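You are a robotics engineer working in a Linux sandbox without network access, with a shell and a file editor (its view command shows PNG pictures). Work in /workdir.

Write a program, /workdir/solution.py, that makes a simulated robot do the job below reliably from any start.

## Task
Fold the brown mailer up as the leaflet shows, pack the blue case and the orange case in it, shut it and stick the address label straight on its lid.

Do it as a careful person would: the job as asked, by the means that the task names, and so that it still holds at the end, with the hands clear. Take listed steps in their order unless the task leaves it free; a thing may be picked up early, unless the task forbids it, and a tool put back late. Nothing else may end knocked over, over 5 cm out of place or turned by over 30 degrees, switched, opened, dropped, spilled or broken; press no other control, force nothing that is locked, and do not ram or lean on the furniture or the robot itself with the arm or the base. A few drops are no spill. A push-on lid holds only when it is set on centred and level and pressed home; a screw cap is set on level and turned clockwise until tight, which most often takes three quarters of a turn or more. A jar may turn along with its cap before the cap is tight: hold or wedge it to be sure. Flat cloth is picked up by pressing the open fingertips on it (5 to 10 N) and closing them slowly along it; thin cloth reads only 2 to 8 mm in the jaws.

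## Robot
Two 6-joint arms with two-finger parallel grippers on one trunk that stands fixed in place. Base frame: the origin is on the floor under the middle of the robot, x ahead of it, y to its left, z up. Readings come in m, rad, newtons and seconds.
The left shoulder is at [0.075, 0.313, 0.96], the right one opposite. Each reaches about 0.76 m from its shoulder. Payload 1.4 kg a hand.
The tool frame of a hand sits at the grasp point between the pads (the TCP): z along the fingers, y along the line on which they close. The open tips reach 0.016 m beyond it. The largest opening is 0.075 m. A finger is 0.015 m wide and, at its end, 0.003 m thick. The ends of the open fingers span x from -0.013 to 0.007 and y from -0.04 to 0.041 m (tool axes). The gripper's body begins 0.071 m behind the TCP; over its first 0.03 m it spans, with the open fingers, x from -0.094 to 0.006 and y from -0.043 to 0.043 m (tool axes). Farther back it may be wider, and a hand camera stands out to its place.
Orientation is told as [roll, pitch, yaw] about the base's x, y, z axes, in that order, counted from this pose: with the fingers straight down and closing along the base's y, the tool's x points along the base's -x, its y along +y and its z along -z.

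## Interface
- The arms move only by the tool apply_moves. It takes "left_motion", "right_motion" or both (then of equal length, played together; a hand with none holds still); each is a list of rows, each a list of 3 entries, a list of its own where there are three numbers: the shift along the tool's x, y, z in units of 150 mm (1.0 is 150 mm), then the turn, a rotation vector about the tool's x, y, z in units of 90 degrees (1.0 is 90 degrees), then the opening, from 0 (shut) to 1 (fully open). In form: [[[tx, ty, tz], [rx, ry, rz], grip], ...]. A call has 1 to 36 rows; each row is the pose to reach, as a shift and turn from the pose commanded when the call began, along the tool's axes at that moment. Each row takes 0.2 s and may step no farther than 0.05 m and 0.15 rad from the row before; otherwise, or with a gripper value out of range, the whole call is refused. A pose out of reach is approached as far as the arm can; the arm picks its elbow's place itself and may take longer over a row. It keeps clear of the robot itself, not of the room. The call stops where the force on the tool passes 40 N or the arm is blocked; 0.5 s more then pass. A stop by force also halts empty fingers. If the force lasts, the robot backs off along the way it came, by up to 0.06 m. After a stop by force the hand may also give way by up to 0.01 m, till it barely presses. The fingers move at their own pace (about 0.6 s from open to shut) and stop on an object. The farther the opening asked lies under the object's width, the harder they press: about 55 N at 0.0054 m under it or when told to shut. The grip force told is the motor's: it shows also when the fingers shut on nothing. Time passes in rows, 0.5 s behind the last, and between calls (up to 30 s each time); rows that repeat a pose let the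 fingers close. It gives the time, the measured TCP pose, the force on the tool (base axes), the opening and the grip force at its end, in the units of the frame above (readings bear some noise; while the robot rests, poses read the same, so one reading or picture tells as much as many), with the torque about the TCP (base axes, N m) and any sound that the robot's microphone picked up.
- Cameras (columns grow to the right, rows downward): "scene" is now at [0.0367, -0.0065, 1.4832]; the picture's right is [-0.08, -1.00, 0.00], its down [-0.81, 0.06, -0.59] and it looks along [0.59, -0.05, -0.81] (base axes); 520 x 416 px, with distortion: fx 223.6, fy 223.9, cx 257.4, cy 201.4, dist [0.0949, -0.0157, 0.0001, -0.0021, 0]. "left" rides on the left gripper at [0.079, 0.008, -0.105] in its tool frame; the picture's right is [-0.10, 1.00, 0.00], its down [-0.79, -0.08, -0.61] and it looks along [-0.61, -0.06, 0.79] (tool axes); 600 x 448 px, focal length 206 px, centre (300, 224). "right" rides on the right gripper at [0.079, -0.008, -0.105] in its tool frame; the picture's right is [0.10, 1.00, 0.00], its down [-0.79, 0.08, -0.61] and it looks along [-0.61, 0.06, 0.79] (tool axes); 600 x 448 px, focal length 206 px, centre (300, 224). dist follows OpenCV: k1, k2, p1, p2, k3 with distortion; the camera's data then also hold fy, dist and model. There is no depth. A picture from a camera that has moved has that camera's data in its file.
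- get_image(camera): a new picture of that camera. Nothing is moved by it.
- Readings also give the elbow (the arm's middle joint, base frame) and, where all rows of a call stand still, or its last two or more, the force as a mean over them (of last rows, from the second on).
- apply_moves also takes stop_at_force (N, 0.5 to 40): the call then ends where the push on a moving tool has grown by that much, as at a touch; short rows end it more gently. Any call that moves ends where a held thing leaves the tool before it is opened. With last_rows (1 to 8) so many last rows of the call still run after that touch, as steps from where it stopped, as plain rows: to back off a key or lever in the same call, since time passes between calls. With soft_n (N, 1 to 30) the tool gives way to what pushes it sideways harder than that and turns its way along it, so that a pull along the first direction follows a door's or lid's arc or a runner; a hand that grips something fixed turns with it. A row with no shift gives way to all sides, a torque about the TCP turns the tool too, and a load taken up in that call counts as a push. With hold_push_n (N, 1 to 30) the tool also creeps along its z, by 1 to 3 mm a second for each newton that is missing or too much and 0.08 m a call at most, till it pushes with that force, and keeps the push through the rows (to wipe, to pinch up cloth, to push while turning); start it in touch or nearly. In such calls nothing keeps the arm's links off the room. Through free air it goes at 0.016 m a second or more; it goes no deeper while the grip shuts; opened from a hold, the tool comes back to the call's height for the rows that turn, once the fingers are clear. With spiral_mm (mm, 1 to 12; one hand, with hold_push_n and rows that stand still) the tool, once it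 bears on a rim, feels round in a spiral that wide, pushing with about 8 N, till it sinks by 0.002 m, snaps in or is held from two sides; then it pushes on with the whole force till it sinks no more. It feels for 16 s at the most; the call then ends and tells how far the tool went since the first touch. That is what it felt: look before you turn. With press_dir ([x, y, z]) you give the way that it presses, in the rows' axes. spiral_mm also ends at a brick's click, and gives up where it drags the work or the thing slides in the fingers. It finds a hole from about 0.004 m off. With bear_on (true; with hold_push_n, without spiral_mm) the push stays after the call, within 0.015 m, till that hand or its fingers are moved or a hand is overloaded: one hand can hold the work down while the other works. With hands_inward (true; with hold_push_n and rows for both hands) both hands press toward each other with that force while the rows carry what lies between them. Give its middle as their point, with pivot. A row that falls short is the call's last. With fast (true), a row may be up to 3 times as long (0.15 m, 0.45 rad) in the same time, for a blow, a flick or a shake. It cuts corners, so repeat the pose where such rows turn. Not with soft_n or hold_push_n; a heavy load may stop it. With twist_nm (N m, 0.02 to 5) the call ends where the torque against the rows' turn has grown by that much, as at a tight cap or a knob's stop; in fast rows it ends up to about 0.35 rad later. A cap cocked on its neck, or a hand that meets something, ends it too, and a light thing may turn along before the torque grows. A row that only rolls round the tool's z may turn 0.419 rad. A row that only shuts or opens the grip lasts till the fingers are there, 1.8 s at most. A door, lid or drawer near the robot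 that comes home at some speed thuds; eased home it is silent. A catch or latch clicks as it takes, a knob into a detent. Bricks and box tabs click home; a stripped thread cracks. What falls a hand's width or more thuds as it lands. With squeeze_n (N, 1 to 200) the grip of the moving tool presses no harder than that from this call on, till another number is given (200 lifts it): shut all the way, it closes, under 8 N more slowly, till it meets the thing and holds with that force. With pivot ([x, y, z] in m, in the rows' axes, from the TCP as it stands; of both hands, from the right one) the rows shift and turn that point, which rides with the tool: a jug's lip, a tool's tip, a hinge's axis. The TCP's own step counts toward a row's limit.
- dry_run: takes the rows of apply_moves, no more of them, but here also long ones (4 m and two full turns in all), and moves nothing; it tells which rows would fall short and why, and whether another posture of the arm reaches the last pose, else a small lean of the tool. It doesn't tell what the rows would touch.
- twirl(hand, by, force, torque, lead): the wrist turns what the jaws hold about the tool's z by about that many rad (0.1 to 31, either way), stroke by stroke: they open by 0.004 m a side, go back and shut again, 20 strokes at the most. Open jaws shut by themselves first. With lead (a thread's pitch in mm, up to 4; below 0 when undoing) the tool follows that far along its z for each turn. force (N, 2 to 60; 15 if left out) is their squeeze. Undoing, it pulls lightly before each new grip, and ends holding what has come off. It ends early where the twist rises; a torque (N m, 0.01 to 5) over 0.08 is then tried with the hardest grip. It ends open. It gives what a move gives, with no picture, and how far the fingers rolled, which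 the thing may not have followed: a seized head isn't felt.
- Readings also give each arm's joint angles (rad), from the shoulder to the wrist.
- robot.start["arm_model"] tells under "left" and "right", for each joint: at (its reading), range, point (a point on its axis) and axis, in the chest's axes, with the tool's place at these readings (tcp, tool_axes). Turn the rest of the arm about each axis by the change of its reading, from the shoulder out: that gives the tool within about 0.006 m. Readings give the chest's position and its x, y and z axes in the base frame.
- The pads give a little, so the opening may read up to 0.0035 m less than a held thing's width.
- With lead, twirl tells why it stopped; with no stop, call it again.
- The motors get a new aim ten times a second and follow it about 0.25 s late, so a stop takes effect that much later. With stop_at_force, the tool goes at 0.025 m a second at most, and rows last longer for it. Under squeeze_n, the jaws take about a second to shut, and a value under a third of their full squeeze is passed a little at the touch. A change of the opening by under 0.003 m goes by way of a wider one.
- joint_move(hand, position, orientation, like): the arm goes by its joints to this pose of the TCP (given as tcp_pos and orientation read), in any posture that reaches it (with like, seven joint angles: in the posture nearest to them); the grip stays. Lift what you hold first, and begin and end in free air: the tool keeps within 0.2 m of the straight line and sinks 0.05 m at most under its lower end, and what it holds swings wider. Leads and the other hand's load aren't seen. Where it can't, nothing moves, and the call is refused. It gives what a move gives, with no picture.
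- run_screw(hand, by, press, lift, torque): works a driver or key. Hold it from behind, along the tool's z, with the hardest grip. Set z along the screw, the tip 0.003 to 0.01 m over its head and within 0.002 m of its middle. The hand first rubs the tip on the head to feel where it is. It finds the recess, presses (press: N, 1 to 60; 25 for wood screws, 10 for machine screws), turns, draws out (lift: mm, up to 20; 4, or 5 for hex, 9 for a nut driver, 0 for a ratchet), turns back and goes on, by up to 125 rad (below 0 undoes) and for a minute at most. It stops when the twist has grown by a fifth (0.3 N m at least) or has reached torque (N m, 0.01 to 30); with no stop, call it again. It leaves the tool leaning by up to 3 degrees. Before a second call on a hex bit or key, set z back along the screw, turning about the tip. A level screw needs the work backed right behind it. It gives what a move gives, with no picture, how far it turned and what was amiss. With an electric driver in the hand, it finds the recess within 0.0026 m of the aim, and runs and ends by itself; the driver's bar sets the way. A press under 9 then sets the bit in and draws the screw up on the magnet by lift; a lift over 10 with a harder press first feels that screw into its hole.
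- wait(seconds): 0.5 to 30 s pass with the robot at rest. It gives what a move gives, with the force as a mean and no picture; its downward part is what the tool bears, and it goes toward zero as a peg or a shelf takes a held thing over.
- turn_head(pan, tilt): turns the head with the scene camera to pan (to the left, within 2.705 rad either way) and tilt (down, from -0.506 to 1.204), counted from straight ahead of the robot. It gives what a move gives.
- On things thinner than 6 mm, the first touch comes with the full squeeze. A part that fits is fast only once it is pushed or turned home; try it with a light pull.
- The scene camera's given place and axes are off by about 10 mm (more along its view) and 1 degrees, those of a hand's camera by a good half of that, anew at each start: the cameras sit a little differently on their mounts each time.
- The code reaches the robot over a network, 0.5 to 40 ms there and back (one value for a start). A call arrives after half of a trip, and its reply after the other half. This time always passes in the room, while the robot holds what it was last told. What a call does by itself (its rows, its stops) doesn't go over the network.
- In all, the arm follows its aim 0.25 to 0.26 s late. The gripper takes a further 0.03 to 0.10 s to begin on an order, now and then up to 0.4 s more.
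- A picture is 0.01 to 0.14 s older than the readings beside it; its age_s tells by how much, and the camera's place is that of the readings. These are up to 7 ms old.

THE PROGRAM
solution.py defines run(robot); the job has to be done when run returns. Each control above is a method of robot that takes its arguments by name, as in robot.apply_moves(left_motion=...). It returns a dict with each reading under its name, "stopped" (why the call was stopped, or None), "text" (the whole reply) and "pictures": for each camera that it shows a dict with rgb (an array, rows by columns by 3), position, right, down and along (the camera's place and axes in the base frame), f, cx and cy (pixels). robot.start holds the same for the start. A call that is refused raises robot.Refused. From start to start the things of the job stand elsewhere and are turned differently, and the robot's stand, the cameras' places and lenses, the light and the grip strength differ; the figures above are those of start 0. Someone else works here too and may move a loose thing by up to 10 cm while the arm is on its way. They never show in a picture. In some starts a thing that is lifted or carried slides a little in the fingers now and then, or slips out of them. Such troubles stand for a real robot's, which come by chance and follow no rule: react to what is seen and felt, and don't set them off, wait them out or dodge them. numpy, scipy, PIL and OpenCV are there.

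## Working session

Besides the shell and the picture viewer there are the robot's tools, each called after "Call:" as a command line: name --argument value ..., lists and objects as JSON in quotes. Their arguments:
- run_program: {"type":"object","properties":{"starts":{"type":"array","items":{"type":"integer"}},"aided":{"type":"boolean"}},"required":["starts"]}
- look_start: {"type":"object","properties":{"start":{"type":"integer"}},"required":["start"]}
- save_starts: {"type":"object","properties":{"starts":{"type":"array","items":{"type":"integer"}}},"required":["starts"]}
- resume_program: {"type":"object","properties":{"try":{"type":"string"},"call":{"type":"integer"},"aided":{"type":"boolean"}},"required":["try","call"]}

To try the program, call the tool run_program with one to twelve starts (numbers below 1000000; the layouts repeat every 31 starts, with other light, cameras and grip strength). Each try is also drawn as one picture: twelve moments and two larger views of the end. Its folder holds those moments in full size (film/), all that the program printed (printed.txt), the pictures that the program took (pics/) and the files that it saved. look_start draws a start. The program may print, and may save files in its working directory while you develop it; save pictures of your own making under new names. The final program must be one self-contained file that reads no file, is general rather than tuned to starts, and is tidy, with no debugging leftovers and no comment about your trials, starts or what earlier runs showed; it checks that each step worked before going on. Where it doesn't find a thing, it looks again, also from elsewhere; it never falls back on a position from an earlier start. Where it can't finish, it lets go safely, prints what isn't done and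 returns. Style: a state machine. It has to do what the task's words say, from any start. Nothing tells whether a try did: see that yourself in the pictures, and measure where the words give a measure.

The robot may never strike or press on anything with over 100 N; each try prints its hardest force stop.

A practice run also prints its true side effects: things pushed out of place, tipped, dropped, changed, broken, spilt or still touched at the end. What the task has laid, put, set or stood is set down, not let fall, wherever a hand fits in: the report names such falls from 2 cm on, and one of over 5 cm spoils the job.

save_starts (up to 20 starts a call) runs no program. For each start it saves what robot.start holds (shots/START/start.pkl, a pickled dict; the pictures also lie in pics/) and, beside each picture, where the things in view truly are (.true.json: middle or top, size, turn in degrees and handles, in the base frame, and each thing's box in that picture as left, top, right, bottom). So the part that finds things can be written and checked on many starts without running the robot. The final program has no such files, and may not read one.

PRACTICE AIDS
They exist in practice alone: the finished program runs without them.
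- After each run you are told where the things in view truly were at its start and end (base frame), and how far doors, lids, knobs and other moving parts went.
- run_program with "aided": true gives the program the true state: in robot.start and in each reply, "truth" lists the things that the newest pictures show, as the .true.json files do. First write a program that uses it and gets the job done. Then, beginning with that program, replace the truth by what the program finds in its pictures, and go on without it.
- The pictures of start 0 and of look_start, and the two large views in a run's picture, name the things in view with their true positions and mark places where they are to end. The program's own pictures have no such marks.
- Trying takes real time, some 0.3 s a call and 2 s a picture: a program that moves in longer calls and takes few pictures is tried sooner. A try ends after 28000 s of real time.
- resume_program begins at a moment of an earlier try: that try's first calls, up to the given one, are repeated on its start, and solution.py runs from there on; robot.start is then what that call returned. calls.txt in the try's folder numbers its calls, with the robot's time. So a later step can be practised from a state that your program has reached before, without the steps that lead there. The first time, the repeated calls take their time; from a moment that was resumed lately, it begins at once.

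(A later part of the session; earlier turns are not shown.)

```bash
cd /workdir && for s in 35 39 41 44 46 48 50 51 54 58 60; do echo "== $s"; awk '/STATE press_lid/{f=1} /STATE take_label/{f=0} f' runs/119_start$s/log.txt | grep -E "\.press_lid|\.ease|fit.* lid " | cut -c1-150; done; cat src/b_rig.py
```

```text
== 35
 775   .press_lid r(46 -19 56) lag(1 -0 -0) g0.0 flap 88 lid 91 | m 4 -3 -0 1d
 776   .press_lid r(45 -28 56) lag(0 -1 -0) g0.0  | m 5 -7 -0 -1d
 788   .ease r(46 -24 58) lag(1 2 2) g0.0  | m 5 -7 -0 -1d
 798   fit n204/0.83 m -0 -1 -3 -0d z 2() back 91(91) lid 89(91) flap 90(88)
== 39
 791   .press_lid r(47 -20 54) lag(2 -1 -2) g0.1 flap 87 lid 92 | m 1 1 -0 1d
 793   .press_lid r(46 -25 54) lag(1 2 -2) g0.1  | m 1 1 -0 1d
 804   .ease r(47 -22 56) lag(2 5 -0) g0.1  | m 1 -0 -0 1d
 814   fit n201/0.92 m 5 5 -2 0d z 1() back 89(91) lid 90(91) flap 90(88)
== 41
 752   .press_lid r(45 -22 55) lag(0 -3 -2) g0.1 flap 88 lid 91 | m 0 2 -0 0d
 754   .press_lid r(44 -27 55) lag(-1 -0 -1) g0.1  | m 1 1 -0 -1d
 765   .ease r(44 -25 58) lag(-1 2 2) g0.1  | m 1 1 -0 -1d
 774   fit n221/0.83 m -1 4 1 -0d z -1() back 92(91) lid 87(91) flap 90(88)
== 44
 766   .press_lid r(47 -20 55) lag(2 -1 -1) g0.0 flap 88 lid 91 | m -5 -1 -0 -0d
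 767   .press_lid r(47 -28 56) lag(2 -1 -1) g0.0  | m -4 -4 -0 -2d
 779   .ease r(46 -24 60) lag(1 3 3) g0.0  | m -4 -4 -0 -2d
 788   fit n218/0.92 m -6 3 0 1d z -0() back 89(91) lid 90(91) flap 90(88)
== 46
 668   .press_lid r(47 -21 54) lag(2 -2 -2) g0.0 flap 88 lid 91 | m -5 6 -0 1d
 670   .press_lid r(47 -27 55) lag(2 -0 -2) g0.0  | m -3 3 -0 -1d
 681   .ease r(48 -24 57) lag(3 3 0) g0.0  | m -3 3 -0 -1d
 690   fit n196/0.77 m -7 4 2 0d z -2() back 92(91) lid 88(91) flap 90(88)
== 48
 807   .press_lid r(48 -21 55) lag(3 -2 -1) g0.0 flap 88 lid 91 | m 6 -0 -0 0d
 808   .press_lid r(49 -35 56) lag(4 -8 -1) g0.0  | m 9 -7 -0 -4d
 820   .ease r(49 -27 59) lag(4 -0 3) g0.0  | m 9 -7 -0 -4d
 829   fit n175/0.74 m 7 7 -1 0d z 1() back 92(91) lid 90(91) flap 90(88)
== 50
 805   .press_lid r(47 -20 56) lag(2 -1 -1) g0.0 flap 88 lid 91 | m 4 2 -0 -0d
 806   .press_lid r(46 -24 56) lag(1 3 -1) g0.0  | m 4 2 -0 -0d
 818   .ease r(46 -23 60) lag(1 4 3) g0.0  | m 3 1 -0 -0d
 827   fit n214/0.84 m 3 6 -0 -0d z -0() back 89(91) lid 91(91) flap 90(88)
== 51
 725   .press_lid r(46 -20 56) lag(1 -2 -1) g0.0 flap 88 lid 91 | m 2 -2 -0 1d
 727   .press_lid r(46 -31 56) lag(1 -4 -0) g0.0  | m 3 -7 -0 -2d
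 738   .ease r(45 -24 64) lag(-0 3 7) g0.0  | m 3 -7 -0 -2d
 748   fit n226/0.81 m -0 -0 0 -0d z -0() back 92(91) lid 88(91) flap 90(88)
== 54
 726   .press_lid r(48 -21 53) lag(3 -2 -3) g0.3 flap 88 lid 91 | m 2 1 -0 0d
 727   .press_lid r(47 -24 54) lag(2 3 -3) g0.3  | m 2 1 -0 0d
 739   .ease r(47 -22 57) lag(2 5 1) g0.3  | m 2 1 -0 0d
 750   fit n207/0.81 m -0 0 -1 0d z 1() back 92(91) lid 87(91) flap 90(88)
== 58
 774   .press_lid r(46 -22 55) lag(1 -3 -2) g0.0 flap 88 lid 91 | m -2 -5 -0 1d
 776   .press_lid r(44 -27 55) lag(-1 0 -1) g0.0  | m -1 -5 -0 1d
 787   .ease r(45 -20 64) lag(0 6 7) g0.0 flap 92 lid 86 | m -1 -5 -0 1d
 798   fit n177/0.84 m 6 6 -5 1d z 5() back 92(91) lid 90(86) flap 90(92)
 902   .press_lid r(52 -30 55) lag(7 -11 -2) g0.0  | m 3 -2 -0 -1d
 904   .press_lid r(48 -34 55) lag(3 -7 -1) g0.0  | m 3 -2 -0 -1d
 915   .ease r(48 -31 57) lag(3 -5 1) g0.0  | m 3 -2 -0 -1d
 926   fit n153/0.65 m 4 4 -7 -3d z 7() back 93(91) lid 90(78) flap 90(96)
== 60
 789   .press_lid r(48 -23 56) lag(3 -4 -0) g0.0 flap 88 lid 91 | m -2 2 -0 0d
 790   .press_lid r(48 -26 56) lag(3 1 -1) g0.0  | m -2 2 -0 0d
 802   .ease r(47 -22 58) lag(2 5 1) g0.0  | m -2 1 -0 0d
 812   fit n197/0.82 m -3 -1 -3 -1d z 3() back 92(91) lid 87(91) flap 90(88)


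# ---------------------------------------------------------------- moving the arms

OPENING = 0.075
TIP = 0.016
STIFFNESS = np.array([80.0, 80.0, 80.0, 11.0, 10.0, 10.0])
FRICTION_LAG = np.array([3.0, 7.5, 6.0, 4.5, 4.5, 4.5]) * 1e-3
USUAL_OFFSETS, USUAL_SHIFT = np.array([0, -0.03, 0.01, 0, 0, 0]), np.array([0.004, 0, -0.001])


class Trouble(Exception):
    """A step could not be done."""


class Slipped(Trouble):
    """A held thing has left the jaws."""


class Way:
    """A waypoint: true tool position and axes, the opening, and the force that the fingertips are to exert."""

    def __init__(self, p, R, grip, push=(0, 0, 0)):
        self.p, self.R, self.grip, self.push = np.array(p, float), R, grip, np.array(push, float)

    @property
    def tip(self):
        return self.p + self.R[:, 2] * TIP

    def back(self, distance, grip=None):
        """The waypoint drawn back along the fingers, with no push."""
        return self.but(-self.R[:, 2] * distance, grip, (0, 0, 0))

    def but(self, shift=(0, 0, 0), grip=None, push=None):
        return Way(self.p + shift, self.R, self.grip if grip is None else grip, self.push if push is None else push)

    def toward(self, other, t):
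        return Way(self.p + (other.p - self.p) * t, self.R @ rot(rotvec(self.R.T @ other.R) * t),
                   self.grip + (other.grip - self.grip) * t, self.push + (other.push - self.push) * t)


def at_tip(point, R, grip=0.0, finger=0, push=(0, 0, 0)):
    """The waypoint that puts the end of a finger (+1, -1; 0 for their middle) at a point."""
    return Way(point - R @ [0, finger * grip * OPENING / 2, TIP], R, grip, push)


def in_steps(last, goals, step, turn, ramp=1.0):
    """Rows (a waypoint for each hand) that lead through others with no more than a given shift, turn and change of force."""
    rows = []
    for goal in goals:
        n = max(max(np.linalg.norm(way.p - last[h].p) / step, np.linalg.norm(rotvec(last[h].R.T @ way.R)) / turn,
                    np.linalg.norm(way.push - last[h].push) / ramp) for h, way in goal.items())
        n = max(1, int(np.ceil(n - 1e-6)))
        rows += [{h: last[h].toward(way, k / n) for h, way in goal.items()} for k in range(1, n + 1)]
        last = goal
    return rows


class Arm:
    """One arm: what it was last told, how its readings map to where it truly is, and the width of what it holds."""

    def __init__(self, hand, reply):
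        self.hand = hand
        self.offsets, self.shift = USUAL_OFFSETS, USUAL_SHIFT
        self.mount_p, self.mount_R = np.zeros(3), np.eye(3)
        self.trend = np.zeros(6)
        self.holds, self.taken_at, self.load = 0.0, None, None
        self.update(reply)
        self.resync(self.gap / OPENING)

    def update(self, reply):
        h = self.hand
        self.read = (np.array(reply[h + "_tcp_pos"], float),
                     Rotation.from_euler("xyz", reply[h + "_orientation"]).as_matrix() @ DOWN)
        self.force = np.array(reply[h + "_wrist_force"], float)
        self.gap, self.squeeze = float(reply[h + "_finger_gap"]), float(reply[h + "_grip_force"])

    def resync(self, grip):
        self.told = self.read
        self.goal = Way(*self.pose, min(grip, 1.0))
        self.last_q = joints_for(self.hand, *self.read)

    @property
    def pose(self):
        p, R = chain(self.hand, sagged(self.hand, joints_for(self.hand, *self.read)) + self.offsets)[:2]
        return p + self.shift, R

    @property
    def now(self):
        return Way(*self.pose, min(self.gap / OPENING, 1.0))

    def tip(self, finger=0):
        p, R = self.pose
        return p + R @ [0, finger * self.gap / 2, TIP]

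    def stiffness(self, way):
        """The force that each metre of lag at the fingertips stands for."""
        p, R, points, axes = chain(self.hand, joints_for(self.hand, way.p, way.R))
        levers = np.cross(axes, way.tip - points)
        return np.linalg.inv(levers.T @ (levers / STIFFNESS[:, None]))

    def exerted(self):
        """The force at the fingertips, going by their lag."""
        return self.goal.push + self.stiffness(self.goal) @ (self.goal.tip - self.tip())

    def joint_margin(self, way):
        """How far the arm is from the end of its joints' range at a waypoint, both as it is read and in truth.
        A quarter metre of reach counts as a radian."""
        (read, read_reach), (true, true_reach) = (solve_joints(self.hand, way.p - shift, way.R) for shift in (self.shift, 0))
        q = np.array([read - self.offsets, true])
        return min(np.delete(q - Q_LOW, 2, 1).min(), (Q_HIGH - q).min(), 4 * read_reach, 4 * true_reach)

    def aims(self, way):
        """The joint angles to ask for at a waypoint, allowing for the joints' offsets and softness."""
        q = joints_for(self.hand, way.p - self.shift, way.R)
        p, R, points, axes = chain(self.hand, q)
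        torque = np.sum(axes * np.cross(p + R[:, 2] * TIP - points, way.push), 1)
        return 2 * q - sagged(self.hand, q) - self.offsets + torque / STIFFNESS

    def order(self, way):
        """The pose to command next for a waypoint, allowing for the joints' friction too."""
        if self.joint_margin(way) < -0.06:
            raise Trouble("a pose is out of the %s arm's reach" % self.hand)
        q = self.aims(way)
        self.trend = np.clip(self.trend + (q - self.last_q) / FRICTION_LAG, -1, 1)
        self.last_q = q
        return chain(self.hand, np.clip(q + self.trend * FRICTION_LAG, Q_LOW + 0.01, Q_HIGH - 0.01))[:2]


class Rig:
    """Both arms and the cameras."""

    def __init__(self, robot):
        self.robot = robot
        self.reply = robot.start
        self.clicked = False
        self.arms = {h: Arm(h, robot.start) for h in HANDS}

    def __getitem__(self, hand):
        return self.arms[hand]

    def take(self, reply):
        self.reply = reply
        self.clicked |= "heard: click" in reply["text"]
        for arm in self.arms.values():
            arm.update(reply)
        dev_reply(self, reply)  #DEV

    def wait(self, seconds):
        self.take(self.robot.wait(seconds=seconds))

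    def move(self, paths, step=0.035, turn=0.11, ramp=2.0, rest=0, **options):
        """Lead one or both hands through waypoints, in step with each other. Tells whether they got there."""
        paths = {h: path if isinstance(path, list) else [path] for h, path in paths.items()}
        goals = [{h: path[min(i, len(path) - 1)] for h, path in paths.items()} for i in range(max(map(len, paths.values())))]
        ways = in_steps({h: self[h].goal for h in paths}, goals, step, turn, ramp)
        rows = [{h: Way(*self[h].order(way[h]), way[h].grip) for h in paths} for way in ways + ways[-1:] * rest]
        while rows:
            rows = in_steps({h: Way(*self[h].told, self[h].goal.grip) for h in rows[0]}, rows, 0.049, 0.148)
            played = self._play(rows[:36], options)
            if not played:
                dev_moved(self, paths, False)  #DEV
                return False
            if self.reply["stopped"]:
                held = {h: Way(*arm.order(arm.goal), arm.goal.grip) for h, arm in self.arms.items() if h not in paths}
                rows, played = [held | row for row in rows], played - 1
            rows = rows[played:]
        dev_moved(self, paths, True)  #DEV
        for h in paths:
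            self[h].goal = goals[-1][h]
        return True

    def _play(self, rows, options):
        """Play up to 36 rows. Tells how many of them were begun, or 0 if it is no use going on."""
        motion = {}
        for h in rows[0]:
            p, R = self[h].told
            motion[h + "_motion"] = [[(R.T @ (row[h].p - p) / 0.15).tolist(), (rotvec(R.T @ row[h].R) / (np.pi / 2)).tolist(),
                                      float(np.clip(row[h].grip, 0, 1))] for row in rows]
        self.take(self.robot.apply_moves(**motion, **options))
        text = self.reply["text"]
        stop = re.search(r"stopped in row (\d+)", text)
        short = re.search(r"\(row (\d+): [^;]*; short by ([\d.]+) m and ([\d.]+) rad", text)
        if not self.reply["stopped"] and not short:
            for h, row in rows[-1].items():
                self[h].told = row.p, row.R
            return len(rows)
        last = int((stop or short)[1]) if stop or short else len(rows)
        for h, row in rows[last - 1].items():
            self[h].resync(row.grip)
        if not self.reply["stopped"]:
            return last if float(short[2]) < 0.02 and float(short[3]) < 0.12 else 0
        for arm in self.arms.values():
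            arm.told = arm.read
        loose = re.search(r"\((\w+) hand\): the held thing left the tool", text)
        return last if loose and self[loose[1]].gap >= 0.25 * self[loose[1]].holds else 0
```

```bash
cd /workdir && cat src/e_see.py; cat dev/lib.py; ls runs/119_start58/pics | tail -32 | tr '\n' ' '
```

```text
# ---------------------------------------------------------------- finding things in pictures

# For each colour: a strong and a weak channel, and the logarithm of their ratio (per unit of the table's warmth, and beyond).
TINTS = {"card": (0, 2, 1, 0.12), "orange": (0, 1, 0.4, 0.21), "blue": (2, 0, -1, 0.38), "paper": (2, 0, -1, -0.15)}


class View:
    """A picture without its distortion, the place and axes of its camera, and what the arms hide in it."""

    def __init__(self, picture, p, R, warmth=None, arms=()):
        self.p, self.R, self.warmth = p, R, warmth
        self.focal = np.array([picture["f"], picture.get("fy", picture["f"])])
        self.centre = np.array([picture["cx"], picture["cy"]])
        self.rgb = np.float32(picture["rgb"])
        self.size = self.rgb.shape[1::-1]
        if "dist" in picture:
            K = np.array([[self.focal[0], 0, self.centre[0]], [0, self.focal[1], self.centre[1]], [0, 0, 1]])
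            maps = cv2.initUndistortRectifyMap(K, np.array(picture["dist"], float), None, K, self.size, cv2.CV_32FC1)
            self.rgb = np.maximum(cv2.remap(self.rgb, *maps, cv2.INTER_CUBIC), 0)
        self.open = np.float32(self.rgb.max(2) > 0)
        for ball in arms:
            depth = self.depth(ball[:3])
            if depth > ball[3] + 0.02:
                radius = (ball[3] + 0.002 + 0.012 * depth) * self.focal[0] * np.linalg.norm(ball[:3] - p) / depth ** 2
                cv2.circle(self.open, tuple(np.int32(self.project(ball[:3]))), int(radius + 1), 0, -1)

    def depth(self, points):
        return (points - self.p) @ self.R[:, 2]

    def project(self, points):
        own = (points - self.p) @ self.R
        return np.clip(own[..., :2] / np.maximum(own[..., 2:], 0.005) * self.focal + self.centre, -3000, 3000)

    @cached_property
    def colour(self):
        """How much more red than blue each pixel holds, how much green beside them, and how bright it is; as logarithms."""
        red, green, blue = cv2.split(np.log(cv2.GaussianBlur(self.rgb, (0, 0), 0.7) + 4))
        return red - blue, green - (red + blue) / 2, green

    @cached_property
    def table_light(self):
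        return np.percentile(self.colour[2][abs(self.colour[0] - self.warmth) < 0.04], 70)

    def evidence(self, name):
        """For each pixel, how much it speaks for a thing of a colour."""
        warmth, light = self.colour[0] - self.warmth, self.colour[2] - self.table_light
        if name == "card":
            return np.where((warmth > 0.12) & (warmth < 0.95), 1.0, -1.0)
        if name == "dark":
            return np.where((warmth < -0.22) & (light < -0.5), 1.0, -0.5)
        if name == "bright":
            return np.where((warmth < -0.08) & (light > -0.25), 1.0, -0.5)
        return np.where((self.tint(name) > 8) & (light > -1.7), 1.0, 0.0)

    def tint(self, name):
        """A picture that is above zero on things of a colour, and blends evenly across their edges."""
        channels = cv2.split(self.rgb + 4)
        if name == "bright":
            return (channels[1] - 0.65 * np.exp(self.table_light)) / 4
        strong, weak, share, beyond = TINTS[name]
        ratio = np.exp((share * self.warmth + beyond) / 2)
        return channels[strong] / ratio - channels[weak] * ratio

    def outline(self, thing):
        """A mask of what a thing would cover."""
        mask = np.zeros(self.size[::-1], np.uint8)
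        for R, t, outline, thickness in thing.slabs():
            faces = np.vstack([outline + EZ * thickness / 2, outline - EZ * thickness / 2]) @ R.T + t
            cv2.fillConvexPoly(mask, cv2.convexHull(np.int32(self.project(faces) * 16)), 1, cv2.LINE_8, 4)
        return mask

    def filling(self, thing, colour="card"):
        """By how many pixels a colour outweighs others in a thing's outline."""
        return np.sum(self.outline(thing) * self.evidence(colour) * self.open)


def sample(image, pixels):
    pixels = np.float32(pixels)
    rows = pixels.reshape(-1, pixels.shape[-2], 2)
    return cv2.remap(np.float32(image), rows[..., 0], rows[..., 1], cv2.INTER_LINEAR).reshape(pixels.shape[:-1])


def plan_grid(x, y, z, step):
    """Points of a level grid over two ranges."""
    X, Y = np.meshgrid(np.arange(*x, step), np.arange(*y, step), indexing="ij")
    return np.stack([X, Y, np.full_like(X, z)], -1)


def table_warmth(view):
    """The table's colour: the shade that is most common along with that of the card, which is a fixed step warmer."""
    pixels = view.project(plan_grid((0.25, 0.68), (-0.3, 0.35), TABLE, 0.004))
    warmth, _, light = (sample(channel, pixels) for channel in view.colour)
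    warmth = warmth[(sample(view.open, pixels) > 0.99) & (light > 4.3)]
    shades = np.arange(-0.1, 0.45, 0.01)
    share = [np.mean(abs(warmth - w) < 0.03) * (np.mean(abs(warmth - w - 0.235) < 0.04) + 0.02) for w in shades]
    return float(np.median(warmth[abs(warmth - shades[np.argmax(share)]) < 0.05]))


def search(view, thing, evidence, turns, x, y, height=0.0, step=0.004):
    """Try a thing at all places of two ranges and at some turns: the best one, and how well the evidence fills it."""
    reach = max(np.linalg.norm(outline @ R.T + t - thing.middle, axis=1).max() for R, t, outline, _ in thing.slabs()) + 0.03
    n = int(reach / step)
    grid = plan_grid((x[0] - n * step, x[1] + n * step), (y[0] - n * step, y[1] + n * step), TABLE + height, step)
    field = sample(evidence * view.open, view.project(grid))
    near = view.project(plan_grid((-n - 0.01, n), (-n - 0.01, n), 0, 1) * step + [thing["x"], thing["y"], TABLE + height])
    best = (-np.inf, thing, 0.0)
    for turn in turns:
        turned = thing.but(yaw=thing["yaw"] + turn)
        shape = sample(view.outline(turned), near)
        score = cv2.matchTemplate(field, shape, cv2.TM_CCORR)
        i, j = np.unravel_index(score.argmax(), score.shape)
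        if score[i, j] > best[0]:
            best = score[i, j], turned.but(x=grid[i + n, j + n, 0], y=grid[i + n, j + n, 1]), score[i, j] / max(shape.sum(), 1)
    return best[1:]


def rim_of(thing, step=0.004):
    """Points along the rims of a thing's plates: the plate's number, the point and the way that the rim runs there."""
    rim = []
    for i, (_, _, outline, _) in enumerate(thing.slabs()):
        for a, b in zip(outline, np.roll(outline, -1, 0)):
            n = int(np.linalg.norm(b - a) / step - 0.5)
            rim += [(i, *(a + (b - a) * (k + 1) / (n + 1)), *unit(b - a)) for k in range(n)]
    rim = np.array(rim)
    return np.int32(rim[:, 0]), rim[:, 1:4], rim[:, 4:]


def carried(slabs, index, points):
    """Points of plates, taken into the room."""
    R, t = (np.array([slab[k] for slab in slabs])[index] for k in (0, 1))
    return np.einsum("nij,nj->ni", R, points) + t


def skyline(view, thing, rim):
    """The rim points that a view should show against the background: plate, point, and the outward way in the picture."""
    slabs, (index, points, runs) = thing.slabs(), rim
    half = np.array([slab[3] / 2 for slab in slabs])[index, None] * EZ
    here, ahead, above = (view.project(carried(slabs, index, points + d)) for d in (0, runs * 1e-3, half))
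    normal = (ahead - here)[:, ::-1] * [1, -1]
    length = np.linalg.norm(normal, axis=1)
    normal = np.vstack([normal, -normal]) / (np.tile(length, 2)[:, None] + 1e-9)
    index, length = np.tile(index, 2), np.tile(length, 2)
    points = np.tile(points, (2, 1)) + np.tile(half, (2, 1)) * np.sign(np.sum(np.tile(above - here, (2, 1)) * normal, 1))[:, None]
    room = carried(slabs, index, points)
    probes = view.project(room)[:, None] + normal[:, None] * np.array([2.0, 3.5])[:, None]
    depth = view.depth(room)
    keep = (sample(view.outline(thing), probes).max(1) < 0.3) & (sample(view.open, probes).min(1) > 0.99)
    keep &= (depth > 0.04) & (length * depth > 0.25e-3 * view.focal[0])
    return index[keep], points[keep], normal[keep]


def edge_offsets(tint, view, pixels, normals, spans):
    """How far outward of some pixels a colour ends, and whether it does so clearly."""
    steps = np.arange(-int(spans.max()) - 4, int(spans.max()) + 4.1, 0.5)
    lines = pixels[:, None] + normals[:, None] * steps[:, None]
    profile, free = sample(tint, lines), sample(view.open, lines) > 0.99
    level = gaussian_filter1d(profile, 1.5)
    fall = -gaussian_filter1d(profile, 2.0, order=1)
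    crossing = (np.roll(level, 4, 1) > 0) & (np.roll(level, -4, 1) < 0) & np.roll(free, 5, 1) & np.roll(free, -5, 1)
    peak = crossing & (fall >= np.roll(fall, 1, 1)) & (fall > np.roll(fall, -1, 1)) & (fall > 0.8) & (abs(steps) <= spans[:, None])
    k = np.clip(np.argmax(peak * np.sqrt(abs(fall)) * np.exp(-(steps / spans[:, None]) ** 2), 1), 1, len(steps) - 2)
    rows = np.arange(len(k))
    a, b, c = fall[rows, k - 1], fall[rows, k], fall[rows, k + 1]
    return steps[k] + 0.25 * np.clip((a - c) / (a - 2 * b + c - 1e-9), -1, 1), peak[rows, k]


class Fit:
    """A thing laid onto its skyline in some views. free tells what may change in its state, and by about how much."""

    def __init__(self, thing, views, free, colour="card"):
        names, prior = list(free), np.array(list(free.values()), float)
        start, rim = np.array([thing[name] for name in names]), rim_of(thing)
        tints = [view.tint(colour) for view in views]
        shift, information = np.zeros(len(names)), np.eye(len(names))
        self.thing, self.count, self.share = thing, 0, 0.0
        for looseness in (1.0, 0.8, 0.55, 0.35, 0.2, 0.1, 0.05, 0.0):
            rows = self._measure(views, tints, rim, names, prior, looseness)
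            if not rows:
                break
            slopes, offsets, found, spans, pixel = (np.concatenate(part) for part in zip(*rows))
            move = np.zeros(len(names))
            for tightness in (0.5, 0.35, 0.25, 0.2, 0.2):
                miss = offsets - slopes @ move
                weight = found / (1 + (miss / np.maximum(spans * tightness, np.maximum(0.7 * pixel, 1.2e-3))) ** 2) ** 2
                weight = weight / np.maximum(spans * tightness, 0.003) ** 2
                information = slopes.T @ (slopes * weight[:, None]) + np.eye(len(names))
                move = np.linalg.solve(information, slopes.T @ (weight * offsets) - shift)
            shift = shift + move
            self.thing = thing.but(dict(zip(names, start + shift * prior)))
            agrees = found & (abs(offsets - slopes @ move) < np.maximum(pixel, 0.002))
            self.count, self.share = int(agrees.sum()), float(agrees.mean())
        self.spread = dict(zip(names, np.sqrt(np.diag(np.linalg.inv(information))) * prior))

    def _measure(self, views, tints, rim, names, prior, looseness):
        """For each skyline point, in metres across the view: how it moves with the state and where the edge is seen."""
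        thing, rows = self.thing, []
        nudged = [thing.but({name: thing[name] + 0.01 * size}).slabs() for name, size in zip(names, prior)]
        for view, tint in zip(views, tints):
            index, points, normals = skyline(view, thing, rim)
            if len(index):
                room = carried(thing.slabs(), index, points)
                pixels, pixel = view.project(room), view.depth(room) / view.focal[0]
                slopes = np.array([np.sum((view.project(carried(slabs, index, points)) - pixels) * normals, 1) for slabs in nudged]).T * 100
                spans = np.minimum(np.maximum(2.5, 0.003 / pixel) + 2 * looseness * np.linalg.norm(slopes, axis=1), 45)
                offsets, found = edge_offsets(tint, view, pixels, normals, spans)
                rows.append((slopes * pixel[:, None], offsets * pixel, found, spans * pixel, pixel))
        return rows


def fingertip(rgb, finger):
    """The pixel of an open fingertip (0 or 1) in a hand's picture, if it stands against an even, bright ground."""
    grey = rgb.mean(2)
    top, left = 150, 190
    part = grey[top:250, left:410]
    dark, bright = np.percentile(part, 5), np.percentile(part[:60], 60)
    mask = cv2.morphologyEx(np.uint8(part < dark + 0.42 * (bright - dark)), cv2.MORPH_OPEN, np.ones((3, 3), np.uint8))
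    labels = cv2.connectedComponents(mask)[1]
    roots = labels[-1, 145:205] if finger else labels[-1, 15:80]
    if not roots.any():
        return None
    ys, xs = np.nonzero(labels == np.bincount(roots[roots > 0]).argmax())
    u, v = int(round(xs[ys <= ys.min() + 1].mean())) + left, ys.min() + top
    if ys.min() < 8 or (u > 300) != finger:
        return None
    patch = grey[v - 6:v + 7, u - 11:u + 12]
    ground = np.r_[patch[1:4, 5:-5].ravel(), patch[3:8, 3:6].ravel(), patch[3:8, -6:-3].ravel()]
    contrast = np.median(ground) - np.percentile(grey[v + 6:v + 12, u - 5:u + 6], 25)
    if ground.std() >= 0.1 * contrast:
        return None
    cover = np.clip((np.median(ground) - patch[:, 4:-4]) / contrast, -0.2, 1)
    width, solid = cover.sum(1), np.clip(cover - 0.15, 0, 1)
    k = np.argmax(width > 2)
    row = k - (width[k] - 2) / (width[k] - width[k - 1])
    return np.array([u + np.interp(row + 2, np.arange(13), solid @ np.arange(-7, 8) / (solid.sum(1) + 1e-9)), v - 6 + row])


class Bench:
    """The table as the scene camera sees it: its near edge, and how far points are from whatever else stands on it."""
    X, Y, STEP = (0.08, 0.98), (-0.8, 0.85), 0.005

    def __init__(self, view, things):
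        warmth, green, light = view.colour
        bare = (abs(warmth - view.warmth) < 0.075) & (light > view.table_light - 0.7)
        bare &= abs(green - np.median(green[bare])) < 0.05
        grid = plan_grid(self.X, self.Y, TABLE, self.STEP)
        x, y = grid[..., 0], grid[..., 1]
        wide = cv2.morphologyEx(np.uint8(sample(bare, view.project(grid)) > 0.5), cv2.MORPH_OPEN, np.ones((5, 5), np.uint8))
        columns = wide.sum(0) > 12
        self.edge = np.median(x[wide.argmax(0), 0][columns & (y[0] < 0.5)]) + 0.008
        on_table = (x > self.edge + 0.012) & (y > y[0][columns].min() + 0.02)
        for thing in things:
            bare |= cv2.dilate(view.outline(thing), np.ones((9, 9), np.uint8)) > 0
        taken = on_table & (sample(bare, view.project(grid)) < 0.5)
        _, labels, stats, _ = cv2.connectedComponentsWithStats(np.uint8(taken))
        taken &= stats[labels, cv2.CC_STAT_AREA] > 5
        self.levels = []
        for height, probes in ((0.018, ()), (0.095, (0.015, 0.03, 0.045)), (0.27, (0.07, 0.1, 0.13, 0.16))):
            for z in probes:
                taken &= sample(~bare * view.open, view.project(grid + EZ * z)) > 0.5
            taken &= (x > self.edge + 0.36) | (height < 0.1)
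            self.levels.append((height, self.signed_distance(taken)))

    def signed_distance(self, taken):
        solid = cv2.morphologyEx(np.uint8(taken), cv2.MORPH_CLOSE, np.ones((9, 9), np.uint8))
        outside, inside = (cv2.distanceTransform(mask, cv2.DIST_L2, 5).clip(0, 200) for mask in (1 - solid, solid))
        return (outside - np.maximum(inside - 1, 0)) * self.STEP

    def distance(self, points):
        rows, columns = self.levels[0][1].shape
        i = np.clip(np.int32((points[:, 0] - self.X[0]) / self.STEP + 0.5), 0, rows - 1)
        j = np.clip(np.int32((points[:, 1] - self.Y[0]) / self.STEP + 0.5), 0, columns - 1)
        out = np.array([(field[i, j], points[:, 2] - TABLE - height) for height, field in self.levels])
        return (np.linalg.norm(np.maximum(out, 0), axis=1) + np.minimum(out.max(1), 0)).min(0)
import sys,os,glob,pickle,json,time
exec(compile(''.join(open(f).read() for f in sorted(glob.glob('/workdir/src/[a-y]_*.py')))+open('/workdir/dev/hooks.py').read().replace("open('log.txt', 'a')","sys.stdout"),'lib','exec'))
def overlay(view,things,scale=1,crop=None):
    im=cv2.resize(np.uint8(np.clip(view.rgb[...,::-1]*(0.7+0.3*view.open[...,None]),0,255)),None,fx=scale,fy=scale,interpolation=cv2.INTER_CUBIC); U=[]
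    for t,col in things:
        i,p,n=skyline(view,t,rim_of(t)); u=(view.project(carried(t.slabs(),i,p))+.5)*scale-.5 if len(i) else []; U+=list(u)
        for q in u: cv2.circle(im,tuple(np.int32(q*8)),5,col,-1,cv2.LINE_AA,3)
    if crop and U:
        U=np.array(U); c=(U.min(0)+U.max(0))/2; s=max(np.ptp(U[:,0])/crop[0],np.ptp(U[:,1])/crop[1])*1.25; s=max(s,.6)
        im=cv2.warpAffine(im,np.array([[1/s,0,crop[0]/2-c[0]/s],[0,1/s,crop[1]/2-c[1]/s]]),crop,flags=cv2.INTER_AREA)
    elif crop: im=cv2.resize(im,crop)
    return im
def sheet(ims,n=5,f='/workdir/my/a.png',names=None):
    ims=[i.copy() for i in ims]
    for i,t in zip(ims,names or []): cv2.putText(i,str(t),(3,14),0,.45,(0,255,0),1)
    while len(ims)%n: ims.append(ims[0]*0)
    cv2.imwrite(f,np.vstack([np.hstack(ims[i:i+n]) for i in range(0,len(ims),n)]))
def rundir(n): return sorted(glob.glob('/workdir/runs/%03d_*'%n[0]+str(n[1]) if isinstance(n,tuple) else '/workdir/runs/%03d_*'%n))[0]
def load_views(d):
    out=[]
    with open(d+'/views.pkl','rb') as f:
        while True:
            try: r=pickle.load(f)
            except EOFError: return out
            v=object.__new__(View); v.__dict__.update(r['view']); v.rgb=np.float32(cv2.imdecode(v.rgb,-1)); v.open=np.float32(cv2.imdecode(v.open,-1)); r['view']=v; out.append(r)
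def load_cell(path,cls=None):
    c=object.__new__(cls or globals().get('Job',Cell)); c.__dict__.update(thaw(pickle.load(open(path,'rb')))); return c
428_scene.json 428_scene.png 430_scene.json 430_scene.png 445_scene.json 445_scene.png 447_scene.json 447_scene.png 472_scene.json 472_scene.png 474_left.json 474_left.png 476_scene.json 476_scene.png 478_right.json 478_right.png 483_scene.json 483_scene.png 486_left.json 486_left.png 498_scene.json 498_scene.png 500_left.json 500_left.png 513_scene.json 513_scene.png 515_left.json 515_left.png 525_scene.json 525_scene.png 527_left.json 527_left.png 
```

```bash
cd /workdir && cat src/f_cell.py; ls src; cat mk.sh; ls dev
```

```text
# ---------------------------------------------------------------- the robot at its table

CASES = ("blue", "orange")
FINGER_ENDS = np.array([[0.005, -0.039, TIP], [0.005, 0.039, TIP]])
SHIFT_PER_WRIST_OFFSET = np.array([0.19, 0, -0.04])
LOOSE = {"x": 0.006, "y": 0.006, "yaw": 3}
ADRIFT = {"x": 0.008, "y": 0.008, "z": 0.012, "yaw": 2, "roll": 3, "pitch": 3}


def lean(tilt, toward):
    """The way that the fingers point when the wrist leans by some degrees toward an azimuth."""
    return rot_z(toward * DEG) @ rot_y(tilt * DEG) @ -EZ


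def leanings(tilts, step=20):
    """Tool axes of many kinds, each with how far it leans."""
    return [(tilt, aim(lean(tilt, toward), rot_z(camera * DEG)[:, 0])) for tilt in tilts
            for toward in (range(0, 360, step) if tilt else [0]) for camera in range(0, 360, step)]


def camera_of(picture):
    return np.array(picture["position"], float), np.array([picture["right"], picture["down"], picture["along"]], float).T


class Cell(Rig):
    """The robot together with what it knows of the things on its table."""

    def __init__(self, robot):
        super().__init__(robot)
        self.mailer = self.bench = self.feeder = self.label = self.scene_camera = None
        self.cases, self.warmth, self.lens = {}, {}, {}
        for hand in HANDS:
            (p, R), (at, axes) = self[hand].read, camera_of(robot.start["pictures"][hand])
            self.lens[hand] = R.T @ (at - p), R.T @ axes

    # ------------------------------------------------------------ going places

    def obstacles(self, but=()):
        things = self.cases | {"feeder": self.feeder, "bench": self.bench}
        return {name: thing for name, thing in things.items() if thing is not None and name not in but}

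    def space(self, hand, mailer=None, other=None, but=()):
        return Space(self[hand], self.obstacles(but), None if "mailer" in but else mailer or self.mailer,
                     None if "other arm" in but else other or self[OTHER[hand]].now)

    def run(self, hand, *ways, **options):
        """Lead one hand through waypoints that nothing should stop it on."""
        self.run_both({hand: list(ways)}, **options)

    def run_both(self, paths, **options):
        arrived = self.move(paths, **options)
        for hand, arm in self.arms.items():
            if arm.goal.grip:
                arm.holds = 0.0
            elif arm.gap < 0.25 * arm.holds:
                arm.holds = 0.0
                raise Slipped("what the %s hand held has slipped out" % hand)
        if not arrived:
            raise Trouble("a move was stopped: %s" % (self.reply["stopped"] or "out of reach"))

    def go(self, hand, way, margin=0.02, **space):
        """Take a hand to a waypoint through free air."""
        space, start = self.space(hand, **space), self[hand].goal
        ways = space.route(start, way, margin) or space.route(start, way, margin / 3) or space.route(start, way, -0.003)
        if not ways:
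            raise Trouble("the %s arm finds no clear way" % hand)
        self.run(hand, *ways, step=0.045, turn=0.14)

    def park(self, *hands):
        for hand in hands or HANDS:
            if not self.parked(hand):
                self.go(hand, PARK[hand])

    def parked(self, hand):
        return np.linalg.norm(self[hand].goal.p - PARK[hand].p) < 0.01

    # ------------------------------------------------------------ looking

    def camera_at(self, hand, p, R):
        """Where a hand's camera is when its tool is at a pose."""
        arm, (at, axes) = self[hand], self.lens[hand]
        return p + R @ (arm.mount_p + arm.mount_R @ at), R @ arm.mount_R @ axes

    def look(self, camera="scene"):
        reply = self.robot.get_image(camera=camera)
        picture = reply["pictures"][camera]
        if camera == "scene":
            p, R = self.scene_camera or camera_of(picture)
        else:
            p, R = self.camera_at(camera, *self[camera].pose)
        view = View(picture, p, R, self.warmth.get(camera), np.vstack([arm_balls(h, self[h].now) for h in HANDS]))
        if view.warmth is None:
            view.warmth = self.warmth[camera] = table_warmth(view)
        dev_view(self, camera, view, reply)  #DEV
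        return view

    def peer(self, hand, point, eye):
        """A view of a point, which a hand's camera takes from a place in the room."""
        space, (at, axes) = self.space(hand), self.camera_at(hand, np.zeros(3), np.eye(3))
        options = []
        for _, R in leanings((0, 20, 40, 60)):
            off = np.linalg.norm(unit(point - eye) @ R @ axes - unit([0, -0.5, 1]))
            if off < 0.4:
                options.append((0.02 * off, Way(eye - R @ at, R, 1.0)))
        way, room = best_of(options, lambda way: [space.gap(way)], 0.03)
        note("peer room %.0f" % (room * 1000))  #DEV
        if room < 0.003:
            raise Trouble("the %s hand has no room to look from" % hand)
        self.go(hand, way)
        return self.look(hand)

    def find_blank(self, view, free):
        """Look for the flat blank anywhere on the table."""
        rough, _ = search(view, Mailer(x=0.42), view.evidence("card"), range(0, 360, 6), (0.15, 0.7), (-0.35, 0.4), step=0.005)
        return Fit(rough, [view], free)

    def find_case(self, name, view, x=(0.15, 0.78), y=(-0.35, 0.55)):
        start = Case(x=np.mean(x), y=np.mean(y))
        rough, filled = search(view, start, view.evidence(name), range(0, 180, 12), x, y, height=0.012, step=0.003)
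        fit = Fit(rough, [view], {"x": 0.004, "y": 0.004, "yaw": 8}, name)
        note("case", name, "filled %.2f" % filled, fit)  #DEV
        return fit.thing if filled > 0.15 and fit.count > 12 and fit.share > 0.28 else None

    def find_label(self, view):
        """The white label on the dark feeder, from which it stands out toward the robot."""
        feeder, filled = search(view, Feeder(x=0.5, y=-0.3), view.evidence("dark"), range(0, 90, 10),
                                (self.bench.edge + 0.07, 0.78), (-0.5, 0.1), height=0.05)
        rough, bright = search(view, Label(x=feeder["x"], y=feeder["y"], z=0.075), view.evidence("bright"), range(-175, 0, 10),
                               (feeder["x"] - 0.07, feeder["x"]), (feeder["y"] - 0.06, feeder["y"] + 0.06), height=0.075, step=0.003)
        fit = Fit(rough, [view], {"x": 0.004, "y": 0.004, "yaw": 6}, "bright")
        note("label filled %.2f %.2f" % (filled, bright), fit)  #DEV
        if filled < 0.05 or bright < 0.25 or fit.share < 0.5:
            raise Trouble("the label isn't to be seen")
        self.set_label(fit.thing)

    def set_label(self, label):
        x, y, _ = label.at(0, 48, 0)
        self.label, self.feeder = label, Feeder(x=x, y=y, yaw=label["yaw"])

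    def survey(self, view):
        """Find the cases, the label with its feeder and the rest of what stands on the table."""
        for name in CASES:
            self.cases[name] = self.find_case(name, view) or self.cases.get(name)
        self.bench = Bench(view, [])
        self.find_label(view)
        things = [thing for thing in (self.mailer, self.feeder, self.label, *self.cases.values()) if thing]
        self.bench = Bench(view, things)

    # ------------------------------------------------------------ learning where the hands and cameras truly are

    def sighting_poses(self, hand, count):
        """Postures as different as can be from which a hand's camera sees much of the blank."""
        space, random = self.space(hand, other=PARK[OTHER[hand]]), np.random.default_rng(1)
        rim, poses = carried(self.mailer.slabs(), *rim_of(self.mailer, 0.03)[:2]), []
        for _ in range(6000):
            tip = self.mailer.at(0, 40, 0) + random.uniform([-0.17, -0.12, 0.07], [0.12, 0.3, 0.17]) * [1, SIDE[hand], 1]
            way = at_tip(tip, aim(lean(random.uniform(0, 70), random.uniform(0, 360)), random.normal(size=3) * [1, 1, 0]), 1.0)
            at, axes = self.camera_at(hand, way.p, way.R)
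            x, y, z = ((rim - at) @ axes).T
            seen = (z > 0.08) & (z < 0.4) & (abs(x) < 1.3 * z) & (y > -z) & (y < 0.25 * abs(x) - 0.1 * z)
            if seen.mean() > 0.5 and space.gap(way) > 0.04:
                poses.append(way)
                if len(poses) == 8 * count:
                    break
        if len(poses) < count:
            raise Trouble("the %s hand finds too few places to look at the blank from" % hand)
        joints = np.array([joints_for(hand, way.p, way.R) for way in poses]) * [1.5, 1, 1, 1, 1.5, 0.7]
        apart = np.linalg.norm(joints[:, None] - joints, axis=2)
        chosen, tour = [apart.sum(1).argmin()], []
        while len(chosen) < count:
            chosen.append(apart[chosen].min(0).argmax())
        while chosen:
            tour.append(min(chosen, key=lambda k: apart[tour[-1], k] if tour else 0))
            chosen.remove(tour[-1])
        return [poses[k] for k in tour]

    def sight_blank(self, view):
        """The pose of a view's camera in the blank's own frame, or None if the blank isn't well seen."""
        m = self.mailer
        rough, _ = search(view, m, view.evidence("card"), range(-9, 10, 3), (m["x"] - 0.08, m["x"] + 0.08),
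                          (m["y"] - 0.08, m["y"] + 0.08), step=0.005)
        for start in (m, rough):
            fit = Fit(start, [view], ADRIFT)
            fit = Fit(fit.thing, [view], {name: size / 2 for name, size in ADRIFT.items()})
            if fit.count > 90 and fit.share > 0.8:
                return fit.thing.own(view.p) / 1000, fit.thing.R.T @ view.R

    def calibrate(self, count=11):
        """Work out the errors of the joints and of the cameras' mounts from many pictures of the flat blank."""
        shots, tips = [], {(hand, finger): [] for hand in HANDS for finger in (0, 1)}
        first = self.sight_blank(self.look())
        for hand in HANDS:
            for way in self.sighting_poses(hand, count):
                self.go(hand, way, margin=0.035)
                view = self.look(hand)
                shots.append([hand, sagged(hand, joints_for(hand, *self[hand].read)), view, None])
                for finger in (0, 1):
                    pixel = fingertip(view.rgb, finger)
                    if pixel is not None:
                        tips[hand, finger].append((pixel - view.centre) / view.focal)
            self.park(hand)
        last = self.sight_blank(self.look())
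        if not first or not last or np.linalg.norm(first[0] - last[0]) > 0.012:
            raise Trouble("the blank didn't lie still while it was looked at")
        for _ in range(3):
            for shot in shots:
                hand, q, view, sighting = shot
                view.p, view.R = self.camera_by_joints(hand, q)
                shot[3] = sighting or self.sight_blank(view)
            self.solve_errors([(hand, q, *sighting) for hand, q, _, sighting in shots if sighting], tips)
            if all(shot[3] for shot in shots):
                break
        note("sightings", [sum(1 for shot in shots if shot[0] == h and shot[3]) for h in HANDS], [len(t) for t in tips.values()])  #DEV
        if not all(tips.values()) or any(sum(1 for shot in shots if shot[0] == h and shot[3]) < 6 for h in HANDS):
            raise Trouble("the hands' cameras saw too little")
        self.scene_camera = self.mailer.at(*last[0] * 1000), self.mailer.R @ last[1]

    def camera_by_joints(self, hand, q):
        p, R = chain(hand, q + self[hand].offsets)[:2]
        return self.camera_at(hand, p + self[hand].shift, R)

    def solve_errors(self, sightings, tips):
        """Fit the blank's place and each arm's joint offsets, shift and camera mount to the sightings and the fingertips."""
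        def adopt(values):
            for arm, v in zip(self.arms.values(), values[3:].reshape(2, 15)):
                arm.offsets, arm.shift = v[:6], v[6:9] + v[3] * SHIFT_PER_WRIST_OFFSET
                arm.mount_p, arm.mount_R = v[9:12], rot(v[12:])
            self.mailer = self.mailer.but(x=values[0], y=values[1], yaw=values[2])

        def misses(values):
            adopt(values)
            out = [(values - usual) / spread]
            for hand, q, at, axes in sightings:
                p, R = self.camera_by_joints(hand, q)
                turn = rotvec(R @ (self.mailer.R @ axes).T)
                out += [(p - self.mailer.at(*at * 1000) + np.cross(turn, -EZ * at[2])) / 0.001, turn / (0.3 * DEG)]
            for (hand, finger), seen in tips.items():
                if seen:
                    p, R = self.camera_at(hand, np.zeros(3), np.eye(3))
                    end = (FINGER_ENDS[finger] - p) @ R
                    out.append((end[:2] / end[2] - np.median(seen, 0)) / 0.0015)
            return np.concatenate(out)

        usual = np.r_[self.mailer["x"], self.mailer["y"], self.mailer["yaw"], np.tile(np.r_[USUAL_OFFSETS, USUAL_SHIFT, np.zeros(6)], 2)]
        spread = np.r_[0.03, 0.03, 3, np.tile([0.008, 0.008, 0.012, 0.05, 0.03, 0.04] + [0.004] * 3 + [0.008] * 3 + [0.012] * 3, 2)]
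        solution = least_squares(misses, usual, x_scale=spread, loss="soft_l1", f_scale=1.5, max_nfev=20)
        adopt(solution.x)
        note("solved rms %.2f" % np.sqrt(np.mean(solution.fun ** 2)), *[(np.degrees(a.offsets), a.shift * 1e3) for a in self.arms.values()])  #DEV
        for arm in self.arms.values():
            arm.goal = Way(*arm.pose, arm.goal.grip)
a_geom.py
b_rig.py
c_model.py
d_plan.py
e_see.py
f_cell.py
g_poses.py
h_layout.py
i_skills.py
j_job.py
#!/bin/bash
# development build: library + hooks + stdin
cd /workdir; cat - > /tmp/exp.py; cat src/[a-y]_*.py dev/hooks.py /tmp/exp.py > solution.py; python -c "compile(open('solution.py').read(),'s','exec')"
base0.py
best.py
cal.py
cal2.py
crop.py
ed.py
fake.py
hooks.py
kin0.py
lay.py
lib.py
opt.py
show.py
st.py
stiff.py
t1.py
t10.py
t2.py
t3.py
t4.py
t5.py
t6.py
t7.py
t8.py
t9.py
tuck.py
view.py
vw.py
x.py
```

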